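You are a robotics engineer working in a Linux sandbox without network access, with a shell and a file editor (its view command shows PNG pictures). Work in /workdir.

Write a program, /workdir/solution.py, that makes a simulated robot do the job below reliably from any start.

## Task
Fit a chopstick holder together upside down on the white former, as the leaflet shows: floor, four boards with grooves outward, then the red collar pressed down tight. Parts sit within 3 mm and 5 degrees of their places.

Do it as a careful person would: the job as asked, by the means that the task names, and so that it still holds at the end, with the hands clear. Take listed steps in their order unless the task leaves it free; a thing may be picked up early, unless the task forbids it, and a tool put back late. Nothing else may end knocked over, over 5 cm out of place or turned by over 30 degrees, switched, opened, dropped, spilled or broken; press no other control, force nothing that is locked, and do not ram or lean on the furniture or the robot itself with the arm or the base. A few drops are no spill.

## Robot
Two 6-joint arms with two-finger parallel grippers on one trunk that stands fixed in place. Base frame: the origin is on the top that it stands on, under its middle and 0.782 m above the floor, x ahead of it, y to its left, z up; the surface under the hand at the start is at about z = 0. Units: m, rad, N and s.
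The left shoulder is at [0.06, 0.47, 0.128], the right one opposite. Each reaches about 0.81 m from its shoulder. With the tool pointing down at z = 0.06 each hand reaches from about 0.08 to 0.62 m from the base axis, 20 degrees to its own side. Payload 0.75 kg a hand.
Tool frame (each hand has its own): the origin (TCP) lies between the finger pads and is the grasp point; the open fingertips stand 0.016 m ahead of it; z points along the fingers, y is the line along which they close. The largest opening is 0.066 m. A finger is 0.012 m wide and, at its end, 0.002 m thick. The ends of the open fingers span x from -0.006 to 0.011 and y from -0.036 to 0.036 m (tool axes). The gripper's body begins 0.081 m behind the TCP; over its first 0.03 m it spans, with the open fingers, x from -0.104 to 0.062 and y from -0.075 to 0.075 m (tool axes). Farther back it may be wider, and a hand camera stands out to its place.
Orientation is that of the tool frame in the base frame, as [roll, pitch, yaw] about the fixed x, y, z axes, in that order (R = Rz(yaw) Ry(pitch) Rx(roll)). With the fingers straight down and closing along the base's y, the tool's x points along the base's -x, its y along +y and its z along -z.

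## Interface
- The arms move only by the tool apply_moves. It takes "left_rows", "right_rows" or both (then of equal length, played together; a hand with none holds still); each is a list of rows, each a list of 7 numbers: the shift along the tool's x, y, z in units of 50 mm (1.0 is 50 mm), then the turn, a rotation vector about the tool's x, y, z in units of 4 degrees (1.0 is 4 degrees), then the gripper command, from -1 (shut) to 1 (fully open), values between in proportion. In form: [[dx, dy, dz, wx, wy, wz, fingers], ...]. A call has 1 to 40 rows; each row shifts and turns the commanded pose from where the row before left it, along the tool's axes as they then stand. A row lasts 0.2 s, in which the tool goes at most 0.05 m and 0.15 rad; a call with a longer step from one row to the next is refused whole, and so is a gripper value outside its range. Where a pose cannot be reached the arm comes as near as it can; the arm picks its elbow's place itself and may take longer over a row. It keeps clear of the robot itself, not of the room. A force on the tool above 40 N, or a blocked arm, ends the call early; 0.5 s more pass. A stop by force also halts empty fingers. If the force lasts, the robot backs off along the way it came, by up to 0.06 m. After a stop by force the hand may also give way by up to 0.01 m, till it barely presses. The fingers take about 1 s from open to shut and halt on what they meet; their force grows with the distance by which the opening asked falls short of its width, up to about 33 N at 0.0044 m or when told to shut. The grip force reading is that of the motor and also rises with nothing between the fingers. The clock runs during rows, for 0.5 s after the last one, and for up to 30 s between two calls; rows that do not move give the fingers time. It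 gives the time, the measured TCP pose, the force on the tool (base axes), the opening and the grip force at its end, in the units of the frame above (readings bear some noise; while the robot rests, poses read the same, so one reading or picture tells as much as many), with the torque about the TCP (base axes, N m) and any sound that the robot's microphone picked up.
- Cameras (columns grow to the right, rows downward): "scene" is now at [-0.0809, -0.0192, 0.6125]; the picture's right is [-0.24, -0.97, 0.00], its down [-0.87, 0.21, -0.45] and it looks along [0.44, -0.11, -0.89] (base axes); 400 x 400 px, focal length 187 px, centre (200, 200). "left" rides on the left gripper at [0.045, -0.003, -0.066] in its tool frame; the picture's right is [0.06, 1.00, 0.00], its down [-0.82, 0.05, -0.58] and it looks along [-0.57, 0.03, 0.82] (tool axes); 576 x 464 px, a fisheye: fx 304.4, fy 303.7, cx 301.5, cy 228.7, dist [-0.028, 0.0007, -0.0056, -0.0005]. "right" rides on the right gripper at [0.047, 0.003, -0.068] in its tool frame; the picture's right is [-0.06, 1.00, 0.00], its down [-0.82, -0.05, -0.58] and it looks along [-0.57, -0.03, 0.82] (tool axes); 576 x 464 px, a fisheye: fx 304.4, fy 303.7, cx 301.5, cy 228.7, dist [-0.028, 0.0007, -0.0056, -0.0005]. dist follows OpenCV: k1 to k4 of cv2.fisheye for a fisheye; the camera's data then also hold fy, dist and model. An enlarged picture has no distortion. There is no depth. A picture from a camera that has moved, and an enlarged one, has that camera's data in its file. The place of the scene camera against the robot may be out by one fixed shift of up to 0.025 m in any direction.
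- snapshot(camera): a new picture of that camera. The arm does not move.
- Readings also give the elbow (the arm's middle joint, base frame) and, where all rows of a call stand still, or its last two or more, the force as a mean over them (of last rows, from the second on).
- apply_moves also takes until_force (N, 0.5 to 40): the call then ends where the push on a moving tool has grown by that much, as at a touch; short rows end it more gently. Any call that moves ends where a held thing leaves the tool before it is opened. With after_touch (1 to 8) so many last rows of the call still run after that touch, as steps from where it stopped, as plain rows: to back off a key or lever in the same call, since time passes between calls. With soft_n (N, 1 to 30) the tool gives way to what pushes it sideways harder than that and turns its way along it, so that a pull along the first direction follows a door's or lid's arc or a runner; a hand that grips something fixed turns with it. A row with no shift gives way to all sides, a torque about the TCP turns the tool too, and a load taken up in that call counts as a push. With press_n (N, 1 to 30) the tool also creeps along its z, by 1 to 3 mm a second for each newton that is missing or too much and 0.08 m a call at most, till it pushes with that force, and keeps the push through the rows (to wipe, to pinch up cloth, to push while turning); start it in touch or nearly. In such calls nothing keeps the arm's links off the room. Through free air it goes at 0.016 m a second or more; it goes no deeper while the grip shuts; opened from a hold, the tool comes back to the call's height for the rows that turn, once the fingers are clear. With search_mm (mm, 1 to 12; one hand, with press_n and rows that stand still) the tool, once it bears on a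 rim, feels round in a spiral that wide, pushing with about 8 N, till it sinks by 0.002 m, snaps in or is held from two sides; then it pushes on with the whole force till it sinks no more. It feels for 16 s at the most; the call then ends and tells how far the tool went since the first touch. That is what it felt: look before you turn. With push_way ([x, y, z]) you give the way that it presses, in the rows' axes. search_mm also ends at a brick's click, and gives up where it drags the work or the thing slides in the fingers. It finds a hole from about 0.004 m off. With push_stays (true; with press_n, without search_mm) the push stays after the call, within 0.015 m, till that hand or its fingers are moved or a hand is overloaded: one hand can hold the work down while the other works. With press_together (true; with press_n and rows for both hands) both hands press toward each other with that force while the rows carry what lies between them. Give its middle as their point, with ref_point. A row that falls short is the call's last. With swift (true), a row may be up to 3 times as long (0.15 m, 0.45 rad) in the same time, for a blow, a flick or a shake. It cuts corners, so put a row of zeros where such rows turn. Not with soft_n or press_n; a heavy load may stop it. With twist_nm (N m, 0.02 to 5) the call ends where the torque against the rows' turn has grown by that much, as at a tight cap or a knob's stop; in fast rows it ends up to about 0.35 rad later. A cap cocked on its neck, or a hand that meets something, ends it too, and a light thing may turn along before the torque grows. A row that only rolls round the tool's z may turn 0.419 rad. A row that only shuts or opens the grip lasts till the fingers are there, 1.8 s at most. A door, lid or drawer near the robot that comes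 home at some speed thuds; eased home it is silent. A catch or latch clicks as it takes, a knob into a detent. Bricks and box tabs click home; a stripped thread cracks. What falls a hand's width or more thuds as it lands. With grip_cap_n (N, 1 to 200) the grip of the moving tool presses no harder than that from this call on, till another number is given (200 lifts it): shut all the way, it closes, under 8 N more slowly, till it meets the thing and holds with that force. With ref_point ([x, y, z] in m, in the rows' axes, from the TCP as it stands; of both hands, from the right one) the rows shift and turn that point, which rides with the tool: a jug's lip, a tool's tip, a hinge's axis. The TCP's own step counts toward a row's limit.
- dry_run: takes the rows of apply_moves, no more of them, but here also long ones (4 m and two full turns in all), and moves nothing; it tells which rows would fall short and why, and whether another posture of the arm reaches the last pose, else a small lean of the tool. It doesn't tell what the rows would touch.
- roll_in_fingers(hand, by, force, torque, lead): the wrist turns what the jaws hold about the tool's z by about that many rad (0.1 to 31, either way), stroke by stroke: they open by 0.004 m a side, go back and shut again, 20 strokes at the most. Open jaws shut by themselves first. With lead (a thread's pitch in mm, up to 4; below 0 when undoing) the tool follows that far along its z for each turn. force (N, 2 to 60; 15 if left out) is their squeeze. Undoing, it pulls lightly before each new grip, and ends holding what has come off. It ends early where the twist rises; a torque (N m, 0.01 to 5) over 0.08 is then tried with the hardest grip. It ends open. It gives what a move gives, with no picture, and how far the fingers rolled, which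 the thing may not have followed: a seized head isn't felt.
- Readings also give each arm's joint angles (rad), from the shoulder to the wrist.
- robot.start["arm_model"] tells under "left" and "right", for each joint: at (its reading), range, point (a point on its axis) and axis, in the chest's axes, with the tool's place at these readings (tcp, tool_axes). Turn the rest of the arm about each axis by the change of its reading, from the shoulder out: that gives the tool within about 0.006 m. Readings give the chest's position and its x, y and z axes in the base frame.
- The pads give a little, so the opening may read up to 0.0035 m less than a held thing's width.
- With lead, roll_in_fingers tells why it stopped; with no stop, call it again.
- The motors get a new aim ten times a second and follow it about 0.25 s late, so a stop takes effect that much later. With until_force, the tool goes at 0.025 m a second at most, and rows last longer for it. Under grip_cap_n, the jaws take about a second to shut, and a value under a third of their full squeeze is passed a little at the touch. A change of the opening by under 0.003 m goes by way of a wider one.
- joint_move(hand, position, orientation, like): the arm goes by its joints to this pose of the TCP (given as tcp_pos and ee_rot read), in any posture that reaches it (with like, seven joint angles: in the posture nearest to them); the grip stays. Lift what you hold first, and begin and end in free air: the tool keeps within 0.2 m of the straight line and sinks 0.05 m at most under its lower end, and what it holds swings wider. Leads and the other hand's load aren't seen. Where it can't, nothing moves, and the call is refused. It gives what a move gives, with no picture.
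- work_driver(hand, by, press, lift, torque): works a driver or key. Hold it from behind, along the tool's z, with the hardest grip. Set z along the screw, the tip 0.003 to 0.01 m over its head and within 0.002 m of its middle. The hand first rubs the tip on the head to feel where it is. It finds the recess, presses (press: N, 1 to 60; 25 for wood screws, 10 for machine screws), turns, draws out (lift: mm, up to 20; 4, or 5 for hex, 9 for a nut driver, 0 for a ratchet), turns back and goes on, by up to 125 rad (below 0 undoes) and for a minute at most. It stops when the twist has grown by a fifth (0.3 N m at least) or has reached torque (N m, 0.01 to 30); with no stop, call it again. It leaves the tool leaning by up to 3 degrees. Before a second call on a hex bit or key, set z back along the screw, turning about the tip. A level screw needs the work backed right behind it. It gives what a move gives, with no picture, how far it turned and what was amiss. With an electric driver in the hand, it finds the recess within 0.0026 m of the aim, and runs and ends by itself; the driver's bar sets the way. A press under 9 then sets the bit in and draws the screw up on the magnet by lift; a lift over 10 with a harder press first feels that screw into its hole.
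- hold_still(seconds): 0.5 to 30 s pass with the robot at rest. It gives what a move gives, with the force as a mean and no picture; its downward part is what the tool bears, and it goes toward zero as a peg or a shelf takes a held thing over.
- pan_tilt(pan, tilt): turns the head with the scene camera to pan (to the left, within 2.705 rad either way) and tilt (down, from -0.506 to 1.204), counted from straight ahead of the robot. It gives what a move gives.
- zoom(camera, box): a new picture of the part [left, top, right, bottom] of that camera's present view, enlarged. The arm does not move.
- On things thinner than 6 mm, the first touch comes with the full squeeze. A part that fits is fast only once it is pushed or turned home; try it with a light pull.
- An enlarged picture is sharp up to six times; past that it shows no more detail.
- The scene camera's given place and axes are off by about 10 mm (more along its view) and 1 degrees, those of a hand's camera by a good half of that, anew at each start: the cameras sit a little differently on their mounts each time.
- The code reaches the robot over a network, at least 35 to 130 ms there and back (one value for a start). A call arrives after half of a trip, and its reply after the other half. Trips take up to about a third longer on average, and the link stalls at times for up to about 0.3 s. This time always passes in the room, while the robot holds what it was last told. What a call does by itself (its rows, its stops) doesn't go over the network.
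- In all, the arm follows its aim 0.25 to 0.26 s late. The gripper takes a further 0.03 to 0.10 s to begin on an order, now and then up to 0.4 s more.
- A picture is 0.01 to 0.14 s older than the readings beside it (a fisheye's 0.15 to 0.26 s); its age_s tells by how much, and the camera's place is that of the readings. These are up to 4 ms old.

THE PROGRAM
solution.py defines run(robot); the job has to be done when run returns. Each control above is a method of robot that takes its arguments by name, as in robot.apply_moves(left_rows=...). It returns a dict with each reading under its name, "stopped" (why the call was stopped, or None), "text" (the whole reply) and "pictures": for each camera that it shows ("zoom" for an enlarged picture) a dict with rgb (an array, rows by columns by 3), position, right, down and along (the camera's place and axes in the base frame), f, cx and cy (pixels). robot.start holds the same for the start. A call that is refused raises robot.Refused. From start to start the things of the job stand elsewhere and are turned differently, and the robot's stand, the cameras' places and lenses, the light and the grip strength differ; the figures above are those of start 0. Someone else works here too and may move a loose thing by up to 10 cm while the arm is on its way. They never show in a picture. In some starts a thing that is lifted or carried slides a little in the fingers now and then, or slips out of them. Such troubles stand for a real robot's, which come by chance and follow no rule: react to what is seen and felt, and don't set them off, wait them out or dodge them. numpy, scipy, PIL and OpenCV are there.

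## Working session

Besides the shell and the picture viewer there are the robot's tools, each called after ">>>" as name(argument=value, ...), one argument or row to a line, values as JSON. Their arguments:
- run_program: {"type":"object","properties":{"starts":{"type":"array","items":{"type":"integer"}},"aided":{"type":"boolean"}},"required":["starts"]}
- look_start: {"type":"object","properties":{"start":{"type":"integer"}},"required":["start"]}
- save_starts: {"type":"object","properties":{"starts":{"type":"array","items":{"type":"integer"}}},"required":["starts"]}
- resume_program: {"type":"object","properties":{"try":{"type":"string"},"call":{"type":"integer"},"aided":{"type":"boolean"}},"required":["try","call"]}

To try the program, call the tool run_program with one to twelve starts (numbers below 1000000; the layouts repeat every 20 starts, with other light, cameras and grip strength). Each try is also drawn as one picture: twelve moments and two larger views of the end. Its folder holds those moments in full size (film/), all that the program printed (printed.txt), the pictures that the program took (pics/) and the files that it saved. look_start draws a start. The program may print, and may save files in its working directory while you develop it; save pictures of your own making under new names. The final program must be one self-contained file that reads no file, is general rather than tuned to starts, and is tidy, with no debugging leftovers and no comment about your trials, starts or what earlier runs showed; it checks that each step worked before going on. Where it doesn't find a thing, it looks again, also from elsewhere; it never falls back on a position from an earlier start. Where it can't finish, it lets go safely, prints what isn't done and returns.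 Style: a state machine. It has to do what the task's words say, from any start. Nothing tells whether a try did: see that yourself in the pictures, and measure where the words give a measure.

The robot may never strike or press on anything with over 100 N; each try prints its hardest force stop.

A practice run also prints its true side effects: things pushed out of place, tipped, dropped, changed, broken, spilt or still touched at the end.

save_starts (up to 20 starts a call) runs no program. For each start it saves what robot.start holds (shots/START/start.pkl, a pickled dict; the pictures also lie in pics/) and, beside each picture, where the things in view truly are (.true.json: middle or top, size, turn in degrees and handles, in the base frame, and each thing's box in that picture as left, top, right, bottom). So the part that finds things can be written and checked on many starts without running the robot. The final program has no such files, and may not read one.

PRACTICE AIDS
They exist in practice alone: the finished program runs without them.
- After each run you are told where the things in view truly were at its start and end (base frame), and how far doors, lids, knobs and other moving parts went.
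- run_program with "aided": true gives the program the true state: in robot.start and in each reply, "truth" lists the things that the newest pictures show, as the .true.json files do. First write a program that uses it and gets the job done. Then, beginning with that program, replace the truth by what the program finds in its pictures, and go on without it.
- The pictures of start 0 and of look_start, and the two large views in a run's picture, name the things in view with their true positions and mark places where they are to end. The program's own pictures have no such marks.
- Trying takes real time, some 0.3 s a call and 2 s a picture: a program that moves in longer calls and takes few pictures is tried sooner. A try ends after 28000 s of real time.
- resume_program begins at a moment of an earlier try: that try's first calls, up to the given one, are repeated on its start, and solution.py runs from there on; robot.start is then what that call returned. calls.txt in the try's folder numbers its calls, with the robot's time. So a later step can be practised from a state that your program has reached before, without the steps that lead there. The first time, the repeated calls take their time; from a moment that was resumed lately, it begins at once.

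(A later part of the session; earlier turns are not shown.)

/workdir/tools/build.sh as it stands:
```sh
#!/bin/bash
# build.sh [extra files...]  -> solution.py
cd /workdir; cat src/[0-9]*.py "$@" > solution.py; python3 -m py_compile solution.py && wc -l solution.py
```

```bash
cd /workdir && bash tools/build.sh && sed -n 1,580p solution.py
```

```text
1891 solution.py
"""Fits a chopstick holder together on its former: floor, four boards, collar.

Things are found by fitting edge models to enlarged pictures. Both arms are first calibrated on the
former. The right hand puts every part in its place; the left hand passes it the boards that it
cannot reach. Class Job is the state machine.
"""
from contextlib import suppress
from dataclasses import dataclass, replace
from enum import Enum, auto
from functools import cache
from itertools import chain, islice, product

import cv2
import numpy as np
from scipy.spatial import ConvexHull
from scipy.spatial.transform import Rotation

MM = 1e-3
DEG = np.pi / 180
UP = np.array([0, 0, 1])
HANDS = ("left", "right")
inv = np.linalg.inv
norm = np.linalg.norm


# ---------------------------------------------------------------- poses (4 x 4 matrices)

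def pose(rotation=None, position=(0, 0, 0)):
    T = np.eye(4)
    if rotation is not None:
        T[:3, :3] = rotation
    T[:3, 3] = position
    return T


def shift(x=0.0, y=0.0, z=0.0):
    return pose(position=(x, y, z))


def turn(axis, angle):
    i, j = {"x": (1, 2), "y": (2, 0), "z": (0, 1)}[axis]
    T = np.eye(4)
    T[i, i] = T[j, j] = np.cos(angle)
    T[j, i] = np.sin(angle)
    T[i, j] = -T[j, i]
    return T


def from_twist(v):
    return pose(cv2.Rodrigues(np.array(v[3:], float))[0], v[:3])


def to_twist(T):
    return np.r_[T[:3, 3], Rotation.from_matrix(T[:3, :3]).as_rotvec()]


def apply(T, points):
    return np.asarray(points) @ T[:3, :3].T + T[:3, 3]


def yaw_of(T):
    return np.arctan2(T[1, 0] - T[0, 1], T[0, 0] + T[1, 1])


def tilt_of(T):
    return np.arccos(np.clip(T[2, 2], -1, 1))


def wrap(angle, period=2 * np.pi):
    return (angle + period / 2) % period - period / 2


def apart(A, B):
    return norm(A[:3, 3] - B[:3, 3])


def angle_between(A, B):
    return np.arccos(np.clip(((A[:3, :3] * B[:3, :3]).sum() - 1) / 2, -1, 1))


def alike(A, B):
    return apart(A, B) < 8 * MM and angle_between(A, B) < 8 * DEG


def spread(mm, degrees):
    """Standard deviations of a pose along and about its own axes."""
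    return np.r_[np.ones(3) * mm * MM, np.ones(3) * degrees * DEG]


# ---------------------------------------------------------------- fitting edge models to pictures

def half_spaces(corners):
    return np.unique(np.round(ConvexHull(corners).equations, 8), axis=0)


class Shape:
    """A thing's edges and dark lines as sample points, and its volume as convex pieces."""

    def __init__(self, edges, lines=(), pieces=(), spacing=2 * MM):
        points, ways, dark, owner = [], [], [], []
        for k, (a, b) in enumerate(np.array(list(edges) + list(lines), float)):
            count = max(1, round(norm(b - a) / spacing))
            for s in (np.arange(count) + 0.5) / count:
                points.append(a + s * (b - a))
                ways.append((b - a) / count)
                dark.append(k >= len(edges))
                owner.append(k)
        self.points, self.ways = np.array(points), np.array(ways)
        self.dark, self.owner = np.array(dark), np.array(owner)
        self.pieces = [np.array(p, float) for p in pieces]
        self.planes = [half_spaces(p) for p in self.pieces]
        self.middle = (self.points.min(0) + self.points.max(0)) / 2
        self.thin_axis = np.ptp(self.points, axis=0).argmin()
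        self.area = np.sort(np.ptp(self.points, axis=0))[1:].prod()

    def hides(self, points, eye, margin=-0.2 * MM):
        """Which of the points (in this shape's frame) the shape covers, seen from the eye."""
        hidden = np.zeros(len(points), bool)
        for planes in self.planes:
            a = points @ planes[:, :3].T + planes[:, 3] - margin
            b = planes[:, :3] @ eye + planes[:, 3] - margin
            t = a / np.where(a == b, 1e-12, a - b)
            enter = np.where((a > 0) & (b <= 0), t, 0).max(1)
            leave = np.where((a <= 0) & (b > 0), t, 1).min(1)
            hidden |= ~((a > 0) & (b > 0)).any(1) & (enter < leave)
        return hidden

    def distance(self, points):
        """About how near the nearest of the points (in this shape's frame) comes; below 0 inside."""
        return min((planes[:, :3] @ points.T + planes[:, 3:]).max(0).min() for planes in self.planes)

    def gap(self, T, others):
        """The room between this shape, at this pose, and the nearest of the (shape, pose) pairs."""
        return min(min(self.distance(apply(inv(T) @ P, other.points)),
                       other.distance(apply(inv(P) @ T, self.points))) for other, P in others)


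class Fit:
    """Where a shape was found: its pose, the share of its edges that match, and the pose's weight."""

    def __init__(self, view, in_camera, support, information, shown):
        self.view, self.in_camera = view, in_camera
        self.support, self.information, self.shown = support, information, shown

    @property
    def pose(self):
        return self.view.pose @ self.in_camera


def best(fits):
    return max(fits, key=lambda fit: fit.support)


class View:
    """A pinhole picture with the camera's pose."""

    BINS = 8

    def __init__(self, picture, camera_pose, camera="scene", joints=None):
        self.camera, self.joints = camera, joints
        self.rgb = np.asarray(picture["rgb"], np.uint8)
        self.f = picture["f"]
        self.centre = np.array([picture["cx"], picture["cy"]]) - 0.5
        self.pose = camera_pose
        self.size = np.array(self.rgb.shape[1::-1])
        self.smooth = cv2.GaussianBlur(self.rgb.astype(np.float32), (0, 0), 1.0)
        blacked_out = cv2.blur(self.smooth.max(2), (25, 25)) < 7
        self.masked = cv2.dilate(blacked_out.astype(np.uint8), np.ones((45, 45)))
        self._edges = None
        self._maps = {}

    def pixels(self, in_camera):
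        return in_camera[..., :2] / np.maximum(in_camera[..., 2:], 1e-3) * self.f + self.centre

    def project(self, points):
        return self.pixels(apply(inv(self.pose), points))

    def on_level(self, pixels, z):
        """The points at height z that the pixels show."""
        pixels = np.atleast_2d(pixels)
        rays = np.c_[(pixels - self.centre) / self.f, np.ones(len(pixels))] @ self.pose[:3, :3].T
        return self.pose[:3, 3] + rays * (z - self.pose[2, 3]) / np.minimum(rays[:, 2:], -1e-3)

    def mask(self, corners, margin=5):
        """Leave out the part of the picture that a convex body covers."""
        hull = cv2.convexHull(np.clip(self.project(corners), -3e4, 3e4).astype(np.int32))
        cv2.fillConvexPoly(self.masked, hull, 1)
        cv2.polylines(self.masked, [hull], True, 1, 2 * margin)
        self._edges, self._maps = None, {}

    def free(self, pixels):
        inside = ((pixels > 4) & (pixels < self.size - 5)).all(-1)
        u = np.clip(pixels, 0, self.size - 1).astype(int)
        return inside & (self.masked[u[..., 1], u[..., 0]] == 0)

    def colours(self, points):
        u = np.clip(self.project(points).round(), 0, self.size - 1).astype(int)
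        return self.smooth[u[:, 1], u[:, 0]] + 1

    def edges(self):
        """For each edge direction, how strong an edge lies at each pixel (half size)."""
        if self._edges is None:
            tone = np.log(self.smooth + 30)
            gx, gy = cv2.Sobel(tone, -1, 1, 0), cv2.Sobel(tone, -1, 0, 1)
            xx, yy, xy = (cv2.GaussianBlur(cv2.transform(a, np.ones((1, 3))), (0, 0), 1.0)[::2, ::2]
                          for a in (gx * gx, gy * gy, gx * gy))
            power = np.hypot(xx - yy, 2 * xy)
            angle = 0.5 * np.arctan2(2 * xy, xx - yy)
            strength = power / (0.7 * cv2.dilate(power, np.ones((3, 3))) + 0.3 * power
                                + max(8 * np.median(power), 0.01))
            self._edges = []
            for k in range(self.BINS):
                off = np.abs(wrap(angle - k * np.pi / self.BINS, np.pi))
                layer = (strength * np.clip((26 * DEG - off) / (12 * DEG), 0, 1)).astype(np.float32)
                layer[self.masked[::2, ::2] > 0] = 0.2
                layer[[0, -1]] = layer[:, [0, -1]] = 0.2
                self._edges.append(layer)
        return self._edges

    def ignore_edges_of(self, earlier):
        """Search only among the edges that an earlier picture from the same place does not have."""
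        self._edges = [np.maximum(new - 1.5 * cv2.dilate(old, np.ones((3, 3))), 0)
                       for new, old in zip(self.edges(), earlier.edges())]
        self._maps = {}

    def edge_maps(self, reach):
        """For each edge direction, how strong an edge lies within reach of a pixel (half size)."""
        if reach not in self._maps:
            width = 2 * int(reach / 4) + 1
            self._maps[reach] = np.array([
                cv2.GaussianBlur(cv2.dilate(layer, np.ones((width, width))), (0, 0), reach / 4)
                for layer in self.edges()])
        return self._maps[reach]

    def normals(self, T, points, ways):
        u = self.pixels(apply(T, points))
        along = self.pixels(apply(T, points + ways)) - u
        length = np.maximum(norm(along, axis=1), 1e-6)
        return u, np.c_[-along[:, 1], along[:, 0]] / length[:, None], length

    def jacobian(self, T, points, normals):
        """How far each point moves across its edge, in pixels, for a twist of the shape."""
        c = apply(T, points)
        g = np.c_[normals, -(normals * c[:, :2]).sum(1) / c[:, 2]] * self.f / c[:, 2:] @ T[:3, :3]
        return np.c_[g, np.cross(points, g)]

    def visible(self, shape, T, others, most, anywhere=False):
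        """Indices of about evenly spaced sample points that the camera can see."""
        eye = inv(T)[:3, 3]
        u, _, length = self.normals(T, shape.points, shape.ways)
        index = np.flatnonzero(self.free(u) | anywhere)
        index = index[~shape.hides(shape.points[index], eye)]
        for other, other_pose in others:
            M = inv(other_pose) @ self.pose @ T
            index = index[~other.hides(apply(M, shape.points[index]), apply(M, eye), 0.0)]
        run = np.cumsum(length[index])
        if len(index) == 0:
            return index
        marks = np.linspace(0, run[-1], int(min(most, run[-1] / 4)) + 2)[1:-1]
        return index[np.unique(np.searchsorted(run, marks))]

    def search(self, shape, T, sigma, pivot, others):
        """Random search, coarse to fine, for the poses whose edges lie best on the picture's."""
        index = self.visible(shape, T, others, 130)
        if len(index) < 12:
            return []
        rng = np.random.default_rng(0)
        T = T @ shift(*pivot)
        points, ways = shape.points[index] - pivot, shape.ways[index]
        J = self.jacobian(T, points, self.normals(T, points, ways)[1]) * sigma
        gain, axes = np.linalg.eigh(J.T @ J / len(J))
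        gain = np.maximum(gain, 0)
        both = np.r_[points, points + ways].T.astype(np.float32)

        def score(x, reach):
            R = T[:3, :3] @ Rotation.from_rotvec(x[:, 3:] * sigma[3:]).as_matrix()
            c = (R.reshape(-1, 3).astype(np.float32) @ both).reshape(len(x), 3, -1)
            c += apply(T, x[:, :3] * sigma[:3])[:, :, None].astype(np.float32)
            p = c[:, :2] * (np.float32(self.f / 2) / np.maximum(c[:, 2:], np.float32(1e-3)))
            u, along = p[..., :len(points)], p[..., len(points):] - p[..., :len(points)]
            k = np.rint(np.arctan2(along[:, 0], -along[:, 1]) * (self.BINS / np.pi)).astype(np.int32)
            maps = self.edge_maps(reach)
            col = np.clip(u[:, 0] + np.float32(self.centre[0] / 2 + 0.5), 0, maps.shape[2] - 1)
            row = np.clip(u[:, 1] + np.float32(self.centre[1] / 2 + 0.5), 0, maps.shape[1] - 1)
            hits = maps[k % self.BINS, row.astype(np.int32), col.astype(np.int32)]
            return hits.mean(1) - 0.003 * (x ** 2).sum(1)

        reaches = [r for r in (24, 16, 10) if r < 0.6 * np.sqrt(gain.sum())] + [6, 6, 4, 3, 2]
        count = int(np.clip(40 * np.prod(np.sqrt(1 + 6 * gain / reaches[0] ** 2)), 600, 8000))
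        x = rng.normal(size=(count, 6))
        x[0] = 0
        merit = score(x, reaches[0])
        for reach, keep in zip(reaches, np.geomspace(60, 6, len(reaches)).astype(int)):
            x = x[np.argsort(-merit)[:keep]]
            for size in (0.3, 0.15):
                steps = rng.normal(size=(keep, 24, 6)) / np.sqrt(4 + gain / (size * reach) ** 2) @ axes.T
                steps[:, 0] = 0
                tried = x[:, None] + steps
                merits = score(tried.reshape(-1, 6), reach).reshape(keep, -1)
                x, merit = tried[np.arange(keep), merits.argmax(1)], merits.max(1)
        return [T @ from_twist(v * sigma) @ shift(*-pivot) for v in x[np.argsort(-merit)[:3]]]

    def edge_offsets(self, u, normals, dark, reach):
        """The distance from each pixel, across its edge, to the likeliest edge, and its contrast."""
        k = np.arange(-reach - 4, reach + 5, dtype=np.float32)
        along = np.c_[normals[:, 1], -normals[:, 0]]
        profile = 0
        for side in (-3, -1.5, 0, 1.5, 3):
            grid = ((u + side * along)[:, None] + normals[:, None] * k[:, None]).astype(np.float32)
            profile = profile + cv2.remap(self.smooth, grid, None, cv2.INTER_LINEAR,
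                                          borderMode=cv2.BORDER_REPLICATE) / 5
        grey = profile.mean(2)
        step = norm(profile[:, 4:-2] - profile[:, 2:-4], axis=2)
        dip = np.maximum((grey[:, 6:] + grey[:, :-6]) / 2 - grey[:, 3:-3], 0)
        g = np.where(dark[:, None], 1.5 * dip, step)
        a, b, c = g[:, :-2], g[:, 1:-1], g[:, 2:]
        contrast = b / (grey[:, 4:-4] + 30)
        liking = contrast / (contrast + 0.06) * np.exp(-0.5 * (k[4:-4] / reach / 0.7) ** 2)
        liking = liking * ((b >= a) & (b >= c))
        best = np.arange(len(u)), liking.argmax(1)
        a, b, c = a[best], b[best], c[best]
        offsets = k[4:-4][best[1]] + np.clip((a - c) / np.minimum(2 * (a - 2 * b + c), -1e-6), -1, 1)
        return offsets, contrast[best] * (liking[best] > 0)

    def refine(self, shape, T, expected, sigma, pivot, others):
        """Robust least squares on sub-pixel edges."""
        to_pivot = np.eye(6)
        to_pivot[:3, 3:] = np.cross(pivot, np.eye(3))
        prior = to_pivot / sigma[:, None]
        for reach, scale in ((5, 2.0), (4, 1.4), (3, 1.0), (3, 0.8), (3, 0.8)):
            index = self.visible(shape, T, others, 400)
            if len(index) < 12:
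                return Fit(self, T, 0.0, np.zeros((6, 6)), 0.0)
            points = shape.points[index]
            u, normals, _ = self.normals(T, points, shape.ways[index])
            offsets, contrast = self.edge_offsets(u, normals, shape.dark[index], reach)
            trust = np.clip(contrast / 0.025 - 0.4, 0, 1)
            J = self.jacobian(T, points, normals)
            away = to_twist(shift(*-pivot) @ inv(expected) @ T @ shift(*pivot)) / sigma
            step = np.zeros(6)
            for _ in range(4):
                weight = trust / (1 + ((offsets - J @ step) / scale) ** 2) ** 2
                information = J.T @ (J * weight[:, None]) / 2
                step = np.linalg.solve(information + prior.T @ prior,
                                       J.T @ (weight * offsets) / 2 - prior.T @ away)
            T = T @ from_twist(step)
        support = np.mean(trust * np.exp(-0.5 * (offsets - J @ step) ** 2))
        area = cv2.contourArea(cv2.convexHull(u.astype(np.float32))) * (apply(T, shape.middle)[2] / self.f) ** 2
        return Fit(self, T, support, information, area / shape.area)

    def find(self, shape, expected, sigma, others=(), pivot=None):
        """Fit the shape near its expected pose; others are (shape, pose) that may cover it."""
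        pivot = shape.middle if pivot is None else np.array(pivot, float)
        expected = inv(self.pose) @ expected
        starts = self.search(shape, expected, sigma, pivot, others) + [expected]
        return best(self.refine(shape, T, expected, sigma, pivot, others) for T in starts)

    def shows_lines(self, shape, T, others=()):
        """Whether the shape's dark lines are where this pose has them."""
        T = inv(self.pose) @ T
        index = self.visible(shape, T, others, 400)
        index = index[shape.dark[index]]
        if len(index) == 0:
            return False
        u, normals, _ = self.normals(T, shape.points[index], shape.ways[index])
        offsets, contrast = self.edge_offsets(u, normals, shape.dark[index], 3)
        return np.mean((contrast > 0.08) & (np.abs(offsets) < 2)) > 0.5

    def scan(self, shape, resting, yaws, count=4, step=5 * MM):
        """Likely poses of a shape that rests anywhere in the picture, at any of these yaws."""
        found = []
        tile = self.size[0] / 3
        for corner in np.ndindex(3, 3):
            level = apply(resting, shape.middle)
            middle = self.on_level((np.array(corner) + 0.5) * tile, level[2])[0]
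            pitch = step * self.f / norm(middle - self.pose[:3, 3])
            if pitch < 1.5:
                continue
            grid = np.mgrid[0:tile:pitch, 0:tile:pitch].reshape(2, -1).T + np.array(corner) * tile
            spots = self.on_level(grid, level[2])
            moves = ((spots - middle) @ self.pose[:3, :3]).astype(np.float32)
            maps = self.edge_maps(min((4, 6, 10, 16, 24), key=lambda reach: abs(reach - 1.4 * pitch)))
            for yaw in yaws:
                turned = turn("z", yaw) @ shift(*-level) @ resting
                T = inv(self.pose) @ shift(*middle) @ turned
                index = self.visible(shape, T, (), 70, anywhere=True)
                u, normals, _ = self.normals(T, shape.points[index], shape.ways[index])
                if len(index) < 12 or np.linalg.eigvalsh(np.cov(u.T))[0] < (1.3 * pitch) ** 2:
                    continue
                k = np.rint(np.arctan2(normals[:, 1], normals[:, 0]) * self.BINS / np.pi).astype(int)
                u = self.pixels(apply(T, shape.points[index]).astype(np.float32) + moves[:, None])
                u = np.clip(u / 2 + 0.5, 0, maps.shape[1] - 1).astype(np.int32)
                merit = maps[k % self.BINS, u[..., 1], u[..., 0]].sum(1) / max(len(index), 30)
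                found += [(merit[i], spots[i], shift(*spots[i]) @ turned) for i in np.argsort(-merit)[:12]]
        kept = []
        for _, spot, T in sorted(found, key=lambda entry: -entry[0]):
            if len(kept) < count and all(norm(spot - other) > 25 * MM for other, _ in kept):
                kept.append((spot, T))
        return [T for _, T in kept]

    def templates(self, shape):
        """A flat shape seen from all sides: its turn in the camera's axes, and edge points and ways."""
        faces = [turn("y", side * np.pi / 2) for side in (1, -1)] if shape.dark.any() else [np.eye(4)]
        aspects = [turn("x", slant * DEG) @ turn("z", side) @ face for face in faces
                   for slant in (0, 25, 40, 52, 62, 70)
                   for side in np.linspace(0, 2 * np.pi, 1 + int(0.3 * slant), endpoint=False)]
        turns, points, ways = [], [], []
        for aspect in aspects:
            index = np.resize(self.visible(shape, shift(z=0.4) @ aspect @ shift(*-shape.middle), (), 56, True), 56)
            for spin in np.arange(0, 360, 9) * DEG:
                turns.append((turn("z", spin) @ aspect)[:3, :3])
                points.append((shape.points[index] - shape.middle) @ turns[-1].T)
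                ways.append(shape.ways[index] @ turns[-1].T)
        return np.array(turns), np.array(points), np.array(ways)

    def sweep(self, shape, count=30, step=5 * MM):
        """Likely poses of a shape that lies, stands or leans anywhere on the bench, as (worth, pose)."""
        turns, points, ways = self.templates(shape)
        breadth = np.linalg.det(points[..., :2].swapaxes(1, 2) @ points[..., :2]) ** 0.1
        found, tile = [], self.size[0] / 5
        for corner in np.ndindex(5, 5):
            middle = (np.array(corner) + 0.5) * tile
            toward = self.turned_toward(middle)
            up = self.pose[2, :3] @ toward
            if up[2] > -0.4:
                continue
            distances = (0.008 - (points @ up).min(1) - self.pose[2, 3]) / up[2]
            placed = points + distances[:, None, None] * (0, 0, 1)
            u = self.pixels(placed @ toward.T)
            along = self.pixels((placed + ways) @ toward.T) - u
            k = np.rint(np.arctan2(along[..., 0], -along[..., 1]) * self.BINS / np.pi).astype(int)
            pitch = step * self.f / distances.mean()
            maps = self.edge_maps(min((4, 6, 10, 16, 24), key=lambda reach: abs(reach - 1.4 * pitch)))
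            pad = maps.shape[1]
            maps = np.pad((200 * maps).astype(np.uint8), ((0, 0), (pad, pad), (pad, pad)))
            spots = np.mgrid[0:tile:pitch, 0:tile:pitch].reshape(2, -1).T + np.array(corner) * tile
            bases = (np.rint(spots / 2).astype(int) + pad) @ (1, 3 * pad)
            offsets = np.rint((u - middle) / 2).astype(int) @ (1, 3 * pad) + k % self.BINS * maps[0].size
            merit = sum(maps.take(column[:, None] + bases).astype(np.uint16) for column in offsets.T)
            worth = (merit.max(1) - merit.mean() / 2) * breadth
            for i in np.argsort(worth)[-60:]:
                T = pose(self.turned_toward(spots[merit[i].argmax()])) @ pose(turns[i], (0, 0, distances[i]))
                found.append((worth[i], self.pose @ T))
        kept = []
        for worth, T in sorted(found, key=lambda entry: -entry[0]):
            near = [P for _, P in kept if apart(P, T) < 25 * MM]
            if len(kept) < count and len(near) < 6 and all(angle_between(P, T) > 25 * DEG for P in near):
                kept.append((worth, T))
        return [(worth, T @ shift(*-shape.middle)) for worth, T in kept]

    def turned_toward(self, pixel):
        """The camera's axes, turned so as to look through this pixel."""
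        x, y = (pixel - self.centre) / self.f
        return (turn("y", np.arctan(x)) @ turn("x", -np.arctan2(y, np.hypot(x, 1))))[:3, :3]


# ---------------------------------------------------------------- the things, in their own frames

TRAY_TOP = 9 * MM
PEDESTAL_TOP = 25 * MM
PLATE_TOP = 14 * MM
FORMER_TOP = 114 * MM
COLLAR_HEIGHT = 18 * MM
BOARD_THICKNESS = 5.5 * MM
TAPER = 6 / 118
FINGERTIP = np.array([3.4, 0, 16]) * MM
WIDEST = 66 * MM


def square(half, z):
    return np.array([[half, half, z], [-half, half, z], [-half, -half, z], [half, -half, z]]) * MM


def ring(corners):
    return list(zip(corners, np.roll(corners, -1, axis=0)))


def frame_walls(section):
    """The four mitred walls of a square frame with this cross section (half width, z)."""
    wall = np.array([[r, side * r, z] for r, z in section for side in (-1, 1)]) * MM
    return [apply(turn("z", k * np.pi / 2), wall) for k in range(4)]


def circle(radius, z):
    angles = np.arange(12) * np.pi / 6
    return np.c_[radius * np.cos(angles), radius * np.sin(angles), np.full(12, z)] * MM


def block(xs, ys, zs):
    return np.array([[x, y, z] for x in xs for y in ys for z in zs]) * MM


def solid(pieces):
    """A shape that is only kept clear of, never looked for."""
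    edges = [piece[[face[k - 1], face[k]]] for piece in pieces for face in ConvexHull(piece).simplices
             for k in range(3)]
    return Shape(edges, pieces=pieces, spacing=10 * MM)


def former_shape():
    foot, top, plate = square(29.55, 14), square(24.45, 114), square(64.7, 13.3)
    edges = ring(plate) + ring(square(46.25, 24)) + ring(square(39.15, 24))
    edges += ring(top) + list(zip(foot, top)) + ring(circle(2.3, 119))
    pieces = [np.r_[foot, top], np.r_[square(64.7, 0), plate]]
    return Shape(edges, pieces=pieces + frame_walls([(35.6, 14), (46.25, 14), (46.25, 24), (39.15, 24)]))


def floor_shape():
    bottom, top = square(23.9, 0), square(23.9, 5)
    return Shape(ring(top) + ring(bottom) + ring(circle(4.2, 5)), pieces=[np.r_[bottom, top]])


def board_shape(half):
    """A side board standing on its wide end: z up, grooves toward +x; half is that end's, in mm."""
    def width(z):
        return half - TAPER * z

    def face(side, outline):
        return np.c_[np.full(len(outline), side * BOARD_THICKNESS / 2), np.array(outline) * MM]

    def mirrored(outline):
        return [(-y, z) for y, z in reversed(outline)]

    right = [(17.5, 4.2), (half - 3, -1.8), (half, -1.8), (width(118), 118), (16.05, 118), (13.15, 109)]
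    front, back = (face(side, right + mirrored(right)) for side in (1, -1))
    edges = ring(front) + ring(back) + list(zip(front, back))[2:-2]
    grooves = [face(1, [(width(z) - 1, z), (1 - width(z), z)]) for z in (22.5, 38.7, 75.3, 91.5)]
    body = [(half, 0), (width(109), 109)]
    leg = [(width(109), 109), (width(118), 118), (16.05, 118), (13.15, 109), (16, 90)]
    pieces = [np.r_[face(1, p), face(-1, p)] for p in (body + mirrored(body), leg, mirrored(leg))]
    return Shape(edges, grooves, pieces)


def collar_shape():
    section = [(44.45, 18), (33.85, 18), (32.4, 16.5), (32.4, 1.5), (33.85, 0), (44.45, 0)]
    edges = [edge for r, z in section for edge in ring(square(r, z))]
    pieces = frame_walls(section)
    for side in (1, -1):
        top, bottom = (np.array([[44.5, 10.8, z], [74.3, 10.8, z], [74.3, -10.8, z], [44.5, -10.8, z]])
                       * (side, 1, 1) * MM for z in (16.9, 1.2))
        edges += ring(top)[:3] + ring(bottom)[:3]
        pieces.append(np.r_[top, bottom])
    return Shape(edges, pieces=pieces)


def finger_shape(opening):
    """Both fingers in the tool frame, with the outline that their own camera sees."""
    edges, pieces = [], []
    for side in (1, -1):
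        corners = np.array([[8.4, 0.07, 16], [-1.6, 0.07, 16], [-14.0, 3.44, -19], [8.4, 1.58, 16],
                            [14.2, 15.1, -14], [-1.6, 1.6, 16], [-24, 6, -47], [-24, 25, -47],
                            [21, 4, -47], [21, 30, -47]]) * MM
        corners[:, 1] = side * (corners[:, 1] + opening / 2)
        edges += [corners[[0, 1]], corners[[1, 2]], corners[[3, 4]]]
        pieces.append(corners)
    return Shape(edges, pieces=pieces, spacing=0.7 * MM)


@cache
def hand_shape(opening):
    """The whole gripper in the tool frame: fingers, their roots, rail, camera blocks and wrist."""
    half = opening / 2 / MM
    pieces = [block((-24, 21), (side * (half + 4), side * (half + 36)), (-81, -47)) for side in (1, -1)]
    pieces += [block((-34, 34), (-104, 104), (-115, -78)), block((-106, -60), (-26, 26), (-128, -80)),
               block((30, 63), (-20, 20), (-112, -73)), block((-45, 45), (-45, 45), (-230, -115))]
    return solid(finger_shape(opening).pieces + pieces)


FORMER = former_shape()
FLOOR = floor_shape()
NARROW = board_shape(29.5)
WIDE = board_shape(35.0)
COLLAR = collar_shape()
RACK = solid([block((-11, 11), (-42, 42), (-2, 18))])
PEDESTAL = solid([block((-12, 12), (-12, 12), (-16, -1))])
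TRUNK = solid([block((-20, 20), (-20, 20), (0, 600))])
ARM_BASE = solid([np.r_[circle(80, 0), circle(80, 170)]])
HAND = hand_shape(WIDEST)
```

```bash
cd /workdir && sed -n 579,1060p solution.py
```

```text
# ---------------------------------------------------------------- the arms

DOWN = pose(np.diag([-1.0, 1.0, -1.0]))
CLEAR_HEIGHT = 0.15
ROW_UNITS = spread(50, 4)
SMALLEST_STEP = 0.005  # in row units; the arm does not follow less


class Trouble(Exception):
    """A step did not work out; the weight is how much of the patience that uses up."""

    def __init__(self, reason, weight=1):
        super().__init__(reason)
        self.weight = weight


class Linkage:
    """One arm's geometry: waist, shoulder, elbow and a roll-pitch-roll wrist."""

    LOWEST = np.array([-3.0, -1.55, 0.2, -2.2, 0.25, -3.0])
    HIGHEST = np.array([3.0, 1.41, 2.8, 2.2, 2.18, 3.0])

    def __init__(self, model, chest):
        points = np.array(model["point"])
        self.shoulder = points[1] + chest
        self.upper = norm(points[3] - points[1])
        self.fore = norm(points[5] - points[3])
        self.hand = norm(model["tcp"] - points[5])

    def frames(self, q):
        """Elbow, wrist and tool poses."""
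        elbow = shift(*self.shoulder) @ turn("z", q[0]) @ turn("y", q[1]) @ shift(z=self.upper)
        wrist = elbow @ turn("y", q[2]) @ shift(z=self.fore) @ turn("z", q[3])
        return elbow, wrist, wrist @ turn("y", q[4]) @ turn("z", q[5]) @ shift(z=self.hand)

    def forward(self, q):
        return self.frames(q)[2]

    def joints(self, T):
        w = T[:3, 3] - self.hand * T[:3, 2] - self.shoulder
        waist = np.arctan2(w[1], w[0])
        bend = (w @ w - self.upper ** 2 - self.fore ** 2) / (2 * self.upper * self.fore)
        elbow = np.arccos(np.clip(bend, -1, np.cos(self.LOWEST[2])))
        shoulder = np.arctan2(np.hypot(w[0], w[1]), w[2]) - np.arctan2(
            self.fore * np.sin(elbow), self.upper + self.fore * np.cos(elbow))
        M = (turn("z", waist) @ turn("y", shoulder + elbow)).T @ T
        return np.array([waist, shoulder, elbow, np.arctan2(M[1, 2], M[0, 2]),
                         np.arccos(np.clip(M[2, 2], -1, 1)), np.arctan2(M[2, 1], -M[2, 0])])

    def allows(self, q):
        return ((q > self.LOWEST + 0.04) & (q < self.HIGHEST - 0.04)).all()

    def gravity(self, q):
        """Roughly, the torques (N m) that the arm's own weight puts on its joints."""
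        elbow, wrist, tool = self.frames(q)
        hand = apply(tool, (-0.015, 0, -0.11))
        e, w = elbow[:3, 3], wrist[:3, 3]
        at_wrist = 7 * (hand - w)
        at_elbow = at_wrist + 11 * (w - e)
        at_shoulder = at_elbow + 19 * (e - self.shoulder)
        levers = np.array([at_shoulder, at_elbow, at_wrist, at_wrist, at_wrist])
        axes = np.array([elbow[:3, 1], elbow[:3, 1], wrist[:3, 2], wrist[:3, 1], tool[:3, 2]])
        return np.r_[0, levers[:, 0] * axes[:, 1] - levers[:, 1] * axes[:, 0]]


class Calibration:
    """Joint offsets, sag, camera mounts and the former's pose, from sightings of it and of the fingers."""

    PARTS = {"left": slice(0, 18), "right": slice(18, 36), "scene": slice(36, 42), "former": slice(42, 48)}

    def __init__(self, linkages, mounts, scene):
        self.linkages, self.mounts = linkages, dict(mounts, scene=scene)
        arm = np.r_[np.array([1, 1, 1, 3, 3, 5]) * DEG, np.array([0.01, 1, 1, 8, 8, 8]) * 1e-3,
                    spread([4, 4, 9], 0.8)]
        self.sigma = np.r_[arm, arm, spread(18, 1.2), spread([100, 100, 0.7], [0.1, 0.1, 20])]
        self.x = np.zeros(48)
        self.first_former = np.eye(4)
        self.sightings = []

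    def joint_error(self, hand, q):
        x = self.x[self.PARTS[hand]]
        return x[:6] + x[6:12] * self.linkages[hand].gravity(q)

    def tool(self, hand, q):
        return self.linkages[hand].forward(q + self.joint_error(hand, q))

    def mount(self, camera):
        return self.mounts[camera] @ from_twist(self.x[self.PARTS[camera]][-6:])

    def camera(self, camera, q):
        return self.mount(camera) if camera == "scene" else self.tool(camera, q) @ self.mount(camera)

    @property
    def former(self):
        return self.first_former @ from_twist(self.x[self.PARTS["former"]])

    def set_former(self, T):
        """Begin anew with a former that stands about there."""
        self.first_former = T
        self.x[self.PARTS["former"]] = 0
        self.sightings = [s for s in self.sightings if s["thing"] != "former"]

    def add(self, thing, fit):
        slack = spread(0.15, 0.15) if thing == "fingers" else spread(0.25, 0.1)
        covariance = inv(fit.information + np.diag(spread(50, 20) ** -2)) + np.diag(slack ** 2)
        self.sightings.append({"thing": thing, "camera": fit.view.camera, "q": fit.view.joints, "at": None,
                               "seen": fit.in_camera, "weight": np.linalg.cholesky(inv(covariance)).T})
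        self.solve()

    def miss(self, s):
        if s["thing"] == "fingers":
            expected = inv(self.mount(s["camera"]))
        else:
            expected = inv(self.camera(s["camera"], s["q"])) @ self.former
        return s["weight"] @ to_twist(inv(s["seen"]) @ expected)

    def linearise(self, s):
        s["at"], s["miss"], s["slope"] = self.x.copy(), self.miss(s), np.zeros((6, len(self.x)))
        for i in np.r_[self.PARTS[s["camera"]], self.PARTS["former"]]:
            self.x[i] += 1e-6
            s["slope"][:, i] = (self.miss(s) - s["miss"]) / 1e-6
            self.x[i] -= 1e-6

    def solve(self):
        for _ in range(8):
            normal, pull = np.diag(self.sigma ** -2), -self.x / self.sigma ** 2
            for s in self.sightings:
                fresh = s["at"] is None
                if fresh or np.abs(self.x - s["at"]).max() > 0.004:
                    self.linearise(s)
                miss = s["miss"] + s["slope"] @ (self.x - s["at"])
                weight = 1.0 if fresh else 1 / (1 + miss @ miss / 36)
                normal += weight * s["slope"].T @ s["slope"]
                pull -= weight * s["slope"].T @ miss
            self.x += np.linalg.solve(normal, pull)


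class Arm:
    """Moves one hand to true poses, making up for joint offsets and friction."""

    def __init__(self, rig, name, linkage):
        self.rig, self.name, self.linkage = rig, name, linkage
        self.aim, self.aim_known = self.read_pose(), False
        self.fingers = WIDEST
        self.load = None
        self.lag_up = np.array([2.5, -2.0, 0.0, 3.5, 3.0, 3.0]) * 1e-3
        self.lag_down = np.array([-2.0, -24.0, -15.0, -3.5, -4.0, -3.5]) * 1e-3

    def reading(self, key):
        return self.rig.state[f"{self.name}_{key}"]

    def read_pose(self):
        return pose(Rotation.from_euler("xyz", self.reading("ee_rot")).as_matrix(), self.reading("tcp_pos"))

    @property
    def joints(self):
        return self.linkage.joints(self.read_pose())

    @property
    def pose(self):
        return self.rig.calibration.tool(self.name, self.joints)

    @property
    def opening(self):
        return self.reading("opening")

    @property
    def load_pose(self):
        return self.pose @ self.load.in_hand

    def joints_for(self, T):
        """The joint readings at which the tool truly has this pose."""
        q = self.linkage.joints(T)
        error = self.rig.calibration.joint_error
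        return q - error(self.name, q - error(self.name, q))

    def reaches(self, *poses):
        return all(self.linkage.allows(self.joints_for(T)) for T in poses)

    def line(self, A, B, step):
        """Poses along the straight way or, where the wrist cannot follow that, along the joints' own way."""
        M = inv(A) @ B
        roll = yaw_of(M)
        swing = to_twist(M @ turn("z", -roll))[3:]
        for roll in (roll, roll - np.sign(roll) * 2 * np.pi):
            count = int(max(norm(M[:3, 3]) / step, (norm(swing) + abs(roll)) / 0.12)) + 1
            poses = [A @ from_twist(s * np.r_[M[:3, 3], swing]) @ turn("z", s * roll)
                     for s in np.arange(count + 1) / count]
            joints = wrap(np.array([self.joints_for(T) for T in poses]))
            if np.abs(np.diff(joints, axis=0)).max() < 0.6:
                return poses[1:]
        count = int(max(norm(M[:3, 3]) / step, np.abs(joints[-1] - joints[0]).max() / 0.1)) + 2
        return [self.rig.calibration.tool(self.name, q) for q in np.linspace(joints[0], joints[-1], count)[1:]]

    def take_aim(self):
        """Command the pose that the arm has, so that it is known where the next rows begin."""
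        with suppress(self.rig.robot.Refused):
            aim = self.read_pose()
            self.rig.state = self.rig.robot.joint_move(
                hand=self.name, position=self.reading("tcp_pos"), orientation=self.reading("ee_rot"),
                like=self.reading("joint angles"))
            self.aim, self.aim_known = aim, True

    def send(self, aims, rest=1):
        """Play commanded poses as rows; a stop is trouble."""
        if not self.aim_known:
            self.take_aim()
        rows, fingers = [], float(np.clip(2 * self.fingers / WIDEST - 1, -1, 1))
        for aim in aims:
            v = to_twist(inv(self.aim) @ aim)
            count = int(max(norm(v[:3]) / 0.048, norm(v[3:]) / 0.145)) + 1
            for left in range(count, 0, -1):
                row = to_twist(inv(self.aim) @ aim) / left / ROW_UNITS
                row[np.abs(row) < SMALLEST_STEP] = 0
                self.aim = self.aim @ from_twist(row * ROW_UNITS)
                rows.append([*row.tolist(), fingers])
        rows += [[0.0] * 6 + [fingers]] * rest
        for first in range(0, len(rows), 40):
            reply = self.rig.robot.apply_moves(**{f"{self.name}_rows": rows[first:first + 40]})
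            self.rig.state = reply
            if reply["stopped"] or "out of reach" in reply["text"]:
                self.aim, self.aim_known = self.read_pose(), "commanded pose is now" in reply["text"]
                raise Trouble(reply["stopped"] or f"the {self.name} arm fell short")

    def move(self, *goals, step=25 * MM, rest=1):
        """Go through the poses in straight lines, each joint's command leading it by its friction."""
        q, here, aims = self.joints, self.pose, []
        lead = np.clip(self.linkage.joints(self.aim) - q, self.lag_down, self.lag_up)
        for goal in goals:
            for T in self.line(here, goal, step):
                wanted = np.clip(self.joints_for(T), Linkage.LOWEST, Linkage.HIGHEST)
                lead = np.clip(lead + 3 * wrap(wanted - q), self.lag_down, self.lag_up)
                aims.append(self.linkage.forward(wanted + lead))
                q = wanted
            here = goal
        self.send(aims, rest)
        surprise = np.clip(wrap(q - self.joints), -0.008, 0.008)
        for lag in (self.lag_up, self.lag_down):
            lag += 0.2 * surprise * (lead == lag)
        self.lag_up = np.maximum(self.lag_up, self.lag_down + 0.002)

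    def off(self, goal, points):
        """The largest miss of these tool points: sideways, or half the one in height."""
        miss = apply(self.pose, points) - apply(goal, points)
        return max(norm(miss[:, :2], axis=1).max(), np.abs(miss[:, 2]).max() / 2)

    def settle(self, goal, points=(FINGERTIP,), within=0.7 * MM, tries=10):
        """Nudge the joints till these tool points are where the goal has them."""
        wanted = self.joints_for(goal)
        for tried in range(tries):
            if self.off(goal, points) < within * (1 + tried / tries):
                return
            q = self.joints
            lead = np.clip(self.linkage.joints(self.aim) - q, self.lag_down - 0.012, self.lag_up + 0.012)
            lead = np.clip(lead + wrap(wanted - q) * (2, 4, 3, 0.5, 0.5, 0.5),
                           np.minimum(lead, self.lag_down + 0.002), np.maximum(lead, self.lag_up - 0.002))
            self.send([self.linkage.forward(wanted + lead)])

    def grip(self, opening):
        self.fingers = opening
        self.send([], rest=3)

    def raised(self, T):
        """The pose, lifted till the hand and its load pass over everything on the bench."""
        points = np.concatenate(HAND.pieces)
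        if self.load:
            points = np.r_[points, apply(self.load.in_hand, self.load.shape.points)]
        return shift(z=max(0, CLEAR_HEIGHT - apply(T, points)[:, 2].min())) @ T

    def travel(self, goal):
        """Straight up, across at a safe height, straight down."""
        start = self.raised(self.pose)
        if apart(start, self.pose) > 5 * MM:
            self.move(start)
        self.take_aim()
        self.move(start, *map(self.raised, self.line(start, self.raised(goal), 0.04)), goal, step=0.042)
        if self.off(goal, [FINGERTIP]) > 0.02:
            raise Trouble(f"the {self.name} hand did not get there")

    def rise(self, height, step=10 * MM):
        self.move(shift(z=height) @ self.pose, step=step)

    def holding(self, T):
        """The tool's pose that gives the load this one."""
        return T @ inv(self.load.in_hand)

    def carry(self, *poses, **options):
        self.move(*map(self.holding, poses), **options)

    def bring(self, T, points):
        """Carry the load to a pose nearby, with care for these points of it."""
        self.carry(T, step=8 * MM)
        self.settle(self.holding(T), apply(self.load.in_hand, points), 0.6 * MM)


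class Rig:
    """The robot: its arms, its cameras and what is known of their errors."""

    def __init__(self, robot):
        self.robot, self.state = robot, robot.start
        self.lenses = robot.start["pictures"]
        chest = np.array(robot.start["chest position"])
        linkages = {hand: Linkage(robot.start["arm_model"][hand], chest) for hand in HANDS}
        self.arms = {hand: Arm(self, hand, linkages[hand]) for hand in HANDS}
        self.body = [(TRUNK, np.eye(4))] + [(ARM_BASE, shift(*linkages[hand].shoulder[:2])) for hand in HANDS]
        mounts = {hand: inv(self.arms[hand].read_pose()) @ self.stated_pose(self.lenses[hand]) for hand in HANDS}
        self.calibration = Calibration(linkages, mounts, self.stated_pose(self.lenses["scene"]))

    @staticmethod
    def stated_pose(picture):
        u, _, v = np.linalg.svd(np.c_[picture["right"], picture["down"], picture["along"]])
        return pose(u @ v, picture["position"])

    def box(self, camera, in_camera, margin):
        """The square of the camera's whole view that holds the points and a margin (rad) round them."""
        lens = self.lenses[camera]
        side = np.maximum(norm(in_camera[:, :2], axis=1, keepdims=True), 1e-9)
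        angle = np.minimum(np.arctan2(side, in_camera[:, 2:]), 1.2)
        radius = angle if lens.get("model") == "fisheye" else np.tan(angle)
        size = np.array(lens["rgb"].shape[1::-1])
        u = np.clip(in_camera[:, :2] / side * radius * lens["f"] + (lens["cx"], lens["cy"]), 0, size)
        half = np.clip(np.ptp(u, axis=0).max() / 2 + margin * lens["f"], size[0] / 12, 0.4 * size[1])
        middle = np.clip((u.min(0) + u.max(0)) / 2, half, size - half)
        return np.r_[middle - half, middle + half].round().tolist()

    def look(self, camera, points, margin=0.06):
        """An enlarged picture of these points, with the camera's true pose."""
        arm = self.arms.get(camera)
        expected = self.calibration.camera(camera, arm and arm.joints)
        box = self.box(camera, apply(inv(expected), np.atleast_2d(points)), margin)
        picture = self.robot.zoom(camera=camera, box=box)["pictures"]["zoom"]
        q = arm and arm.linkage.joints(self.stated_pose(picture) @ inv(self.calibration.mounts[camera]))
        return View(picture, self.calibration.camera(camera, q), camera, q)

    def tool_in(self, view):
        """The pose of the hand that took the picture."""
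        return view.pose @ inv(self.calibration.mount(view.camera))

    def mask_fingers(self, view):
        for piece in finger_shape(self.arms[view.camera].opening).pieces:
            view.mask(apply(self.tool_in(view), piece))
        return view

    def learn(self, thing, fit):
        self.calibration.add(thing, fit)
        fit.view.pose = self.calibration.camera(fit.view.camera, fit.view.joints)


# ---------------------------------------------------------------- where parts rest, belong and are held

def fingers_at(point, lean, camera_side=1):
    """The tool with its fingertips at a point (mm), leaning toward +x, its camera on side +x or -x."""
    return (shift(*np.array(point) * MM) @ turn("y", lean * DEG) @ turn("z", np.pi * (camera_side > 0))
            @ DOWN @ shift(*-FINGERTIP))


@dataclass(eq=False)
class Hold:
    """A way for a hand to grip a part: the tool's pose in the part's frame and its width there."""
    hand: str
    tool: np.ndarray
    width: float
    can_place: bool = True
    behind: bool = False

    @property
    def opening(self):
        return min(WIDEST, self.width + 22 * MM)


@dataclass(eq=False)
class Kind:
    """A kind of part."""
    shape: Shape
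    symmetry: int  # how many yaws leave it the same
    rest: np.ndarray  # its height on the tray
    stands: list  # the shapes that hold it there
    top: np.ndarray  # points that show from above when it is in its place
    holds: list  # best first

    @property
    def is_board(self):
        return self.symmetry == 1

    def stands_at(self, T):
        return [(stand, T) for stand in self.stands]


@dataclass(eq=False)
class Loose:
    """A part that is not in its place yet."""
    kind: Kind
    pose: np.ndarray
    odd: bool


@dataclass(eq=False)
class Load:
    """A part in a hand: its pose there, and where it was taken."""
    shape: Shape
    hold: Hold
    in_hand: np.ndarray
    origin: np.ndarray


@dataclass(eq=False)
class Step:
    """A place on the former, and where the part in it was last seen (both in the former's frame)."""
    name: str
    kind: Kind
    seat: np.ndarray
    seen: np.ndarray = None
    pushes: int = 0

    @property
    def miss(self):
        """The twist from the seat to the part, about the part's middle."""
        middle = shift(*self.kind.shape.middle)
        return to_twist(inv(self.seat @ middle) @ self.seen @ middle)

    @property
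    def stands_off(self):
        """Whether a board is there but does not lean on the former."""
        return self.seen is not None and self.miss[4] > 1.3 * DEG

    @property
    def seated(self):
        return self.seen is not None and norm(self.miss[:3]) < 3 * MM and norm(self.miss[3:]) < 5 * DEG


def board_kind(shape):
    def holds(hand, x, z, lean, side):
        width = 2 * (shape.points[:, 1].max() - TAPER * z * MM)
        return [Hold(hand, turn("z", np.pi * behind) @ fingers_at((x, 0, z), lean, side), width,
                     lean < 10 and not behind, behind) for behind in (False, True)]

    def from_a_face(hand, z):
        leans = [(62, -1), (80, -1), (45, -1), (62, 1), (90, 1), (100, -1), (45, 1), (110, 1), (120, -1)]
        return [hold for lean, side in leans
                for hold in holds(hand, 5 * abs(np.cos(lean * DEG)) - 2.9, z, lean, side)]

    tops, tops_from_behind = zip(*(holds("right", x, z, lean, 1)
                                   for x, z, lean in ((3, 96, 6), (2, 101, 5), (1.5, 106, 4), (1, 110, 4))))
    return Kind(shape, 1, shift(z=TRAY_TOP), [RACK], block([0], (-9, -3, 3, 9), [109]),
                [*tops, *holds("left", -5, 73, 62, -1), *from_a_face("left", 75), *holds("left", -1, 71, 58, -1),
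                 *tops_from_behind, *from_a_face("right", 96), *from_a_face("right", 108)])


@cache
def holds_beside(kind, held):
    """The other hand's holds that leave room for this one."""
    return [hold for hold in kind.holds
            if hold.hand != held.hand and HAND.gap(held.tool, [(HAND, hold.tool)]) > 3 * MM]


FLOOR_KIND = Kind(FLOOR, 4, shift(z=PEDESTAL_TOP), [PEDESTAL], circle(15, 5), [
    Hold("right", fingers_at((x, 0, 5 * np.sin(lean * DEG) - depth), lean), 48 * MM)
    for x, depth in ((0, 4), (0, 1.2), (14, 1.2)) for lean in (20, 35, 8, 48)])
COLLAR_KIND = Kind(COLLAR, 2, shift(z=TRAY_TOP), [], square(39, 18), [
    Hold("right", fingers_at((x, 0, 3), lean), 21.6 * MM) for x, lean in ((61, 0), (60, 20), (64, -15))])
NARROW_KIND = board_kind(NARROW)
WIDE_KIND = board_kind(WIDE)

BOARD_ENDS = np.array([[0, 0, 0], [0, 0, 0.1]])
COLLAR_BOTTOM = 61.8 * MM  # where it has wedged the boards tight


def beside_former(azimuth, radius, z=PLATE_TOP):
    """An upright board in the former's frame, grooves outward."""
    return turn("z", azimuth) @ shift(radius, 0, z)


def leaflet_steps():
    boards = [("right narrow", NARROW_KIND, 270), ("left narrow", NARROW_KIND, 90),
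              ("near wide", WIDE_KIND, 180), ("far wide", WIDE_KIND, 360)]
    return ([Step("floor", FLOOR_KIND, shift(z=FORMER_TOP) @ turn("z", -np.pi / 2))]
            + [Step(f"{name} board", kind, beside_former(azimuth * DEG, 32.3 * MM) @ turn("y", -TAPER))
               for name, kind, azimuth in boards]
            + [Step("collar", COLLAR_KIND, shift(z=COLLAR_BOTTOM) @ turn("z", -np.pi / 2))])
```

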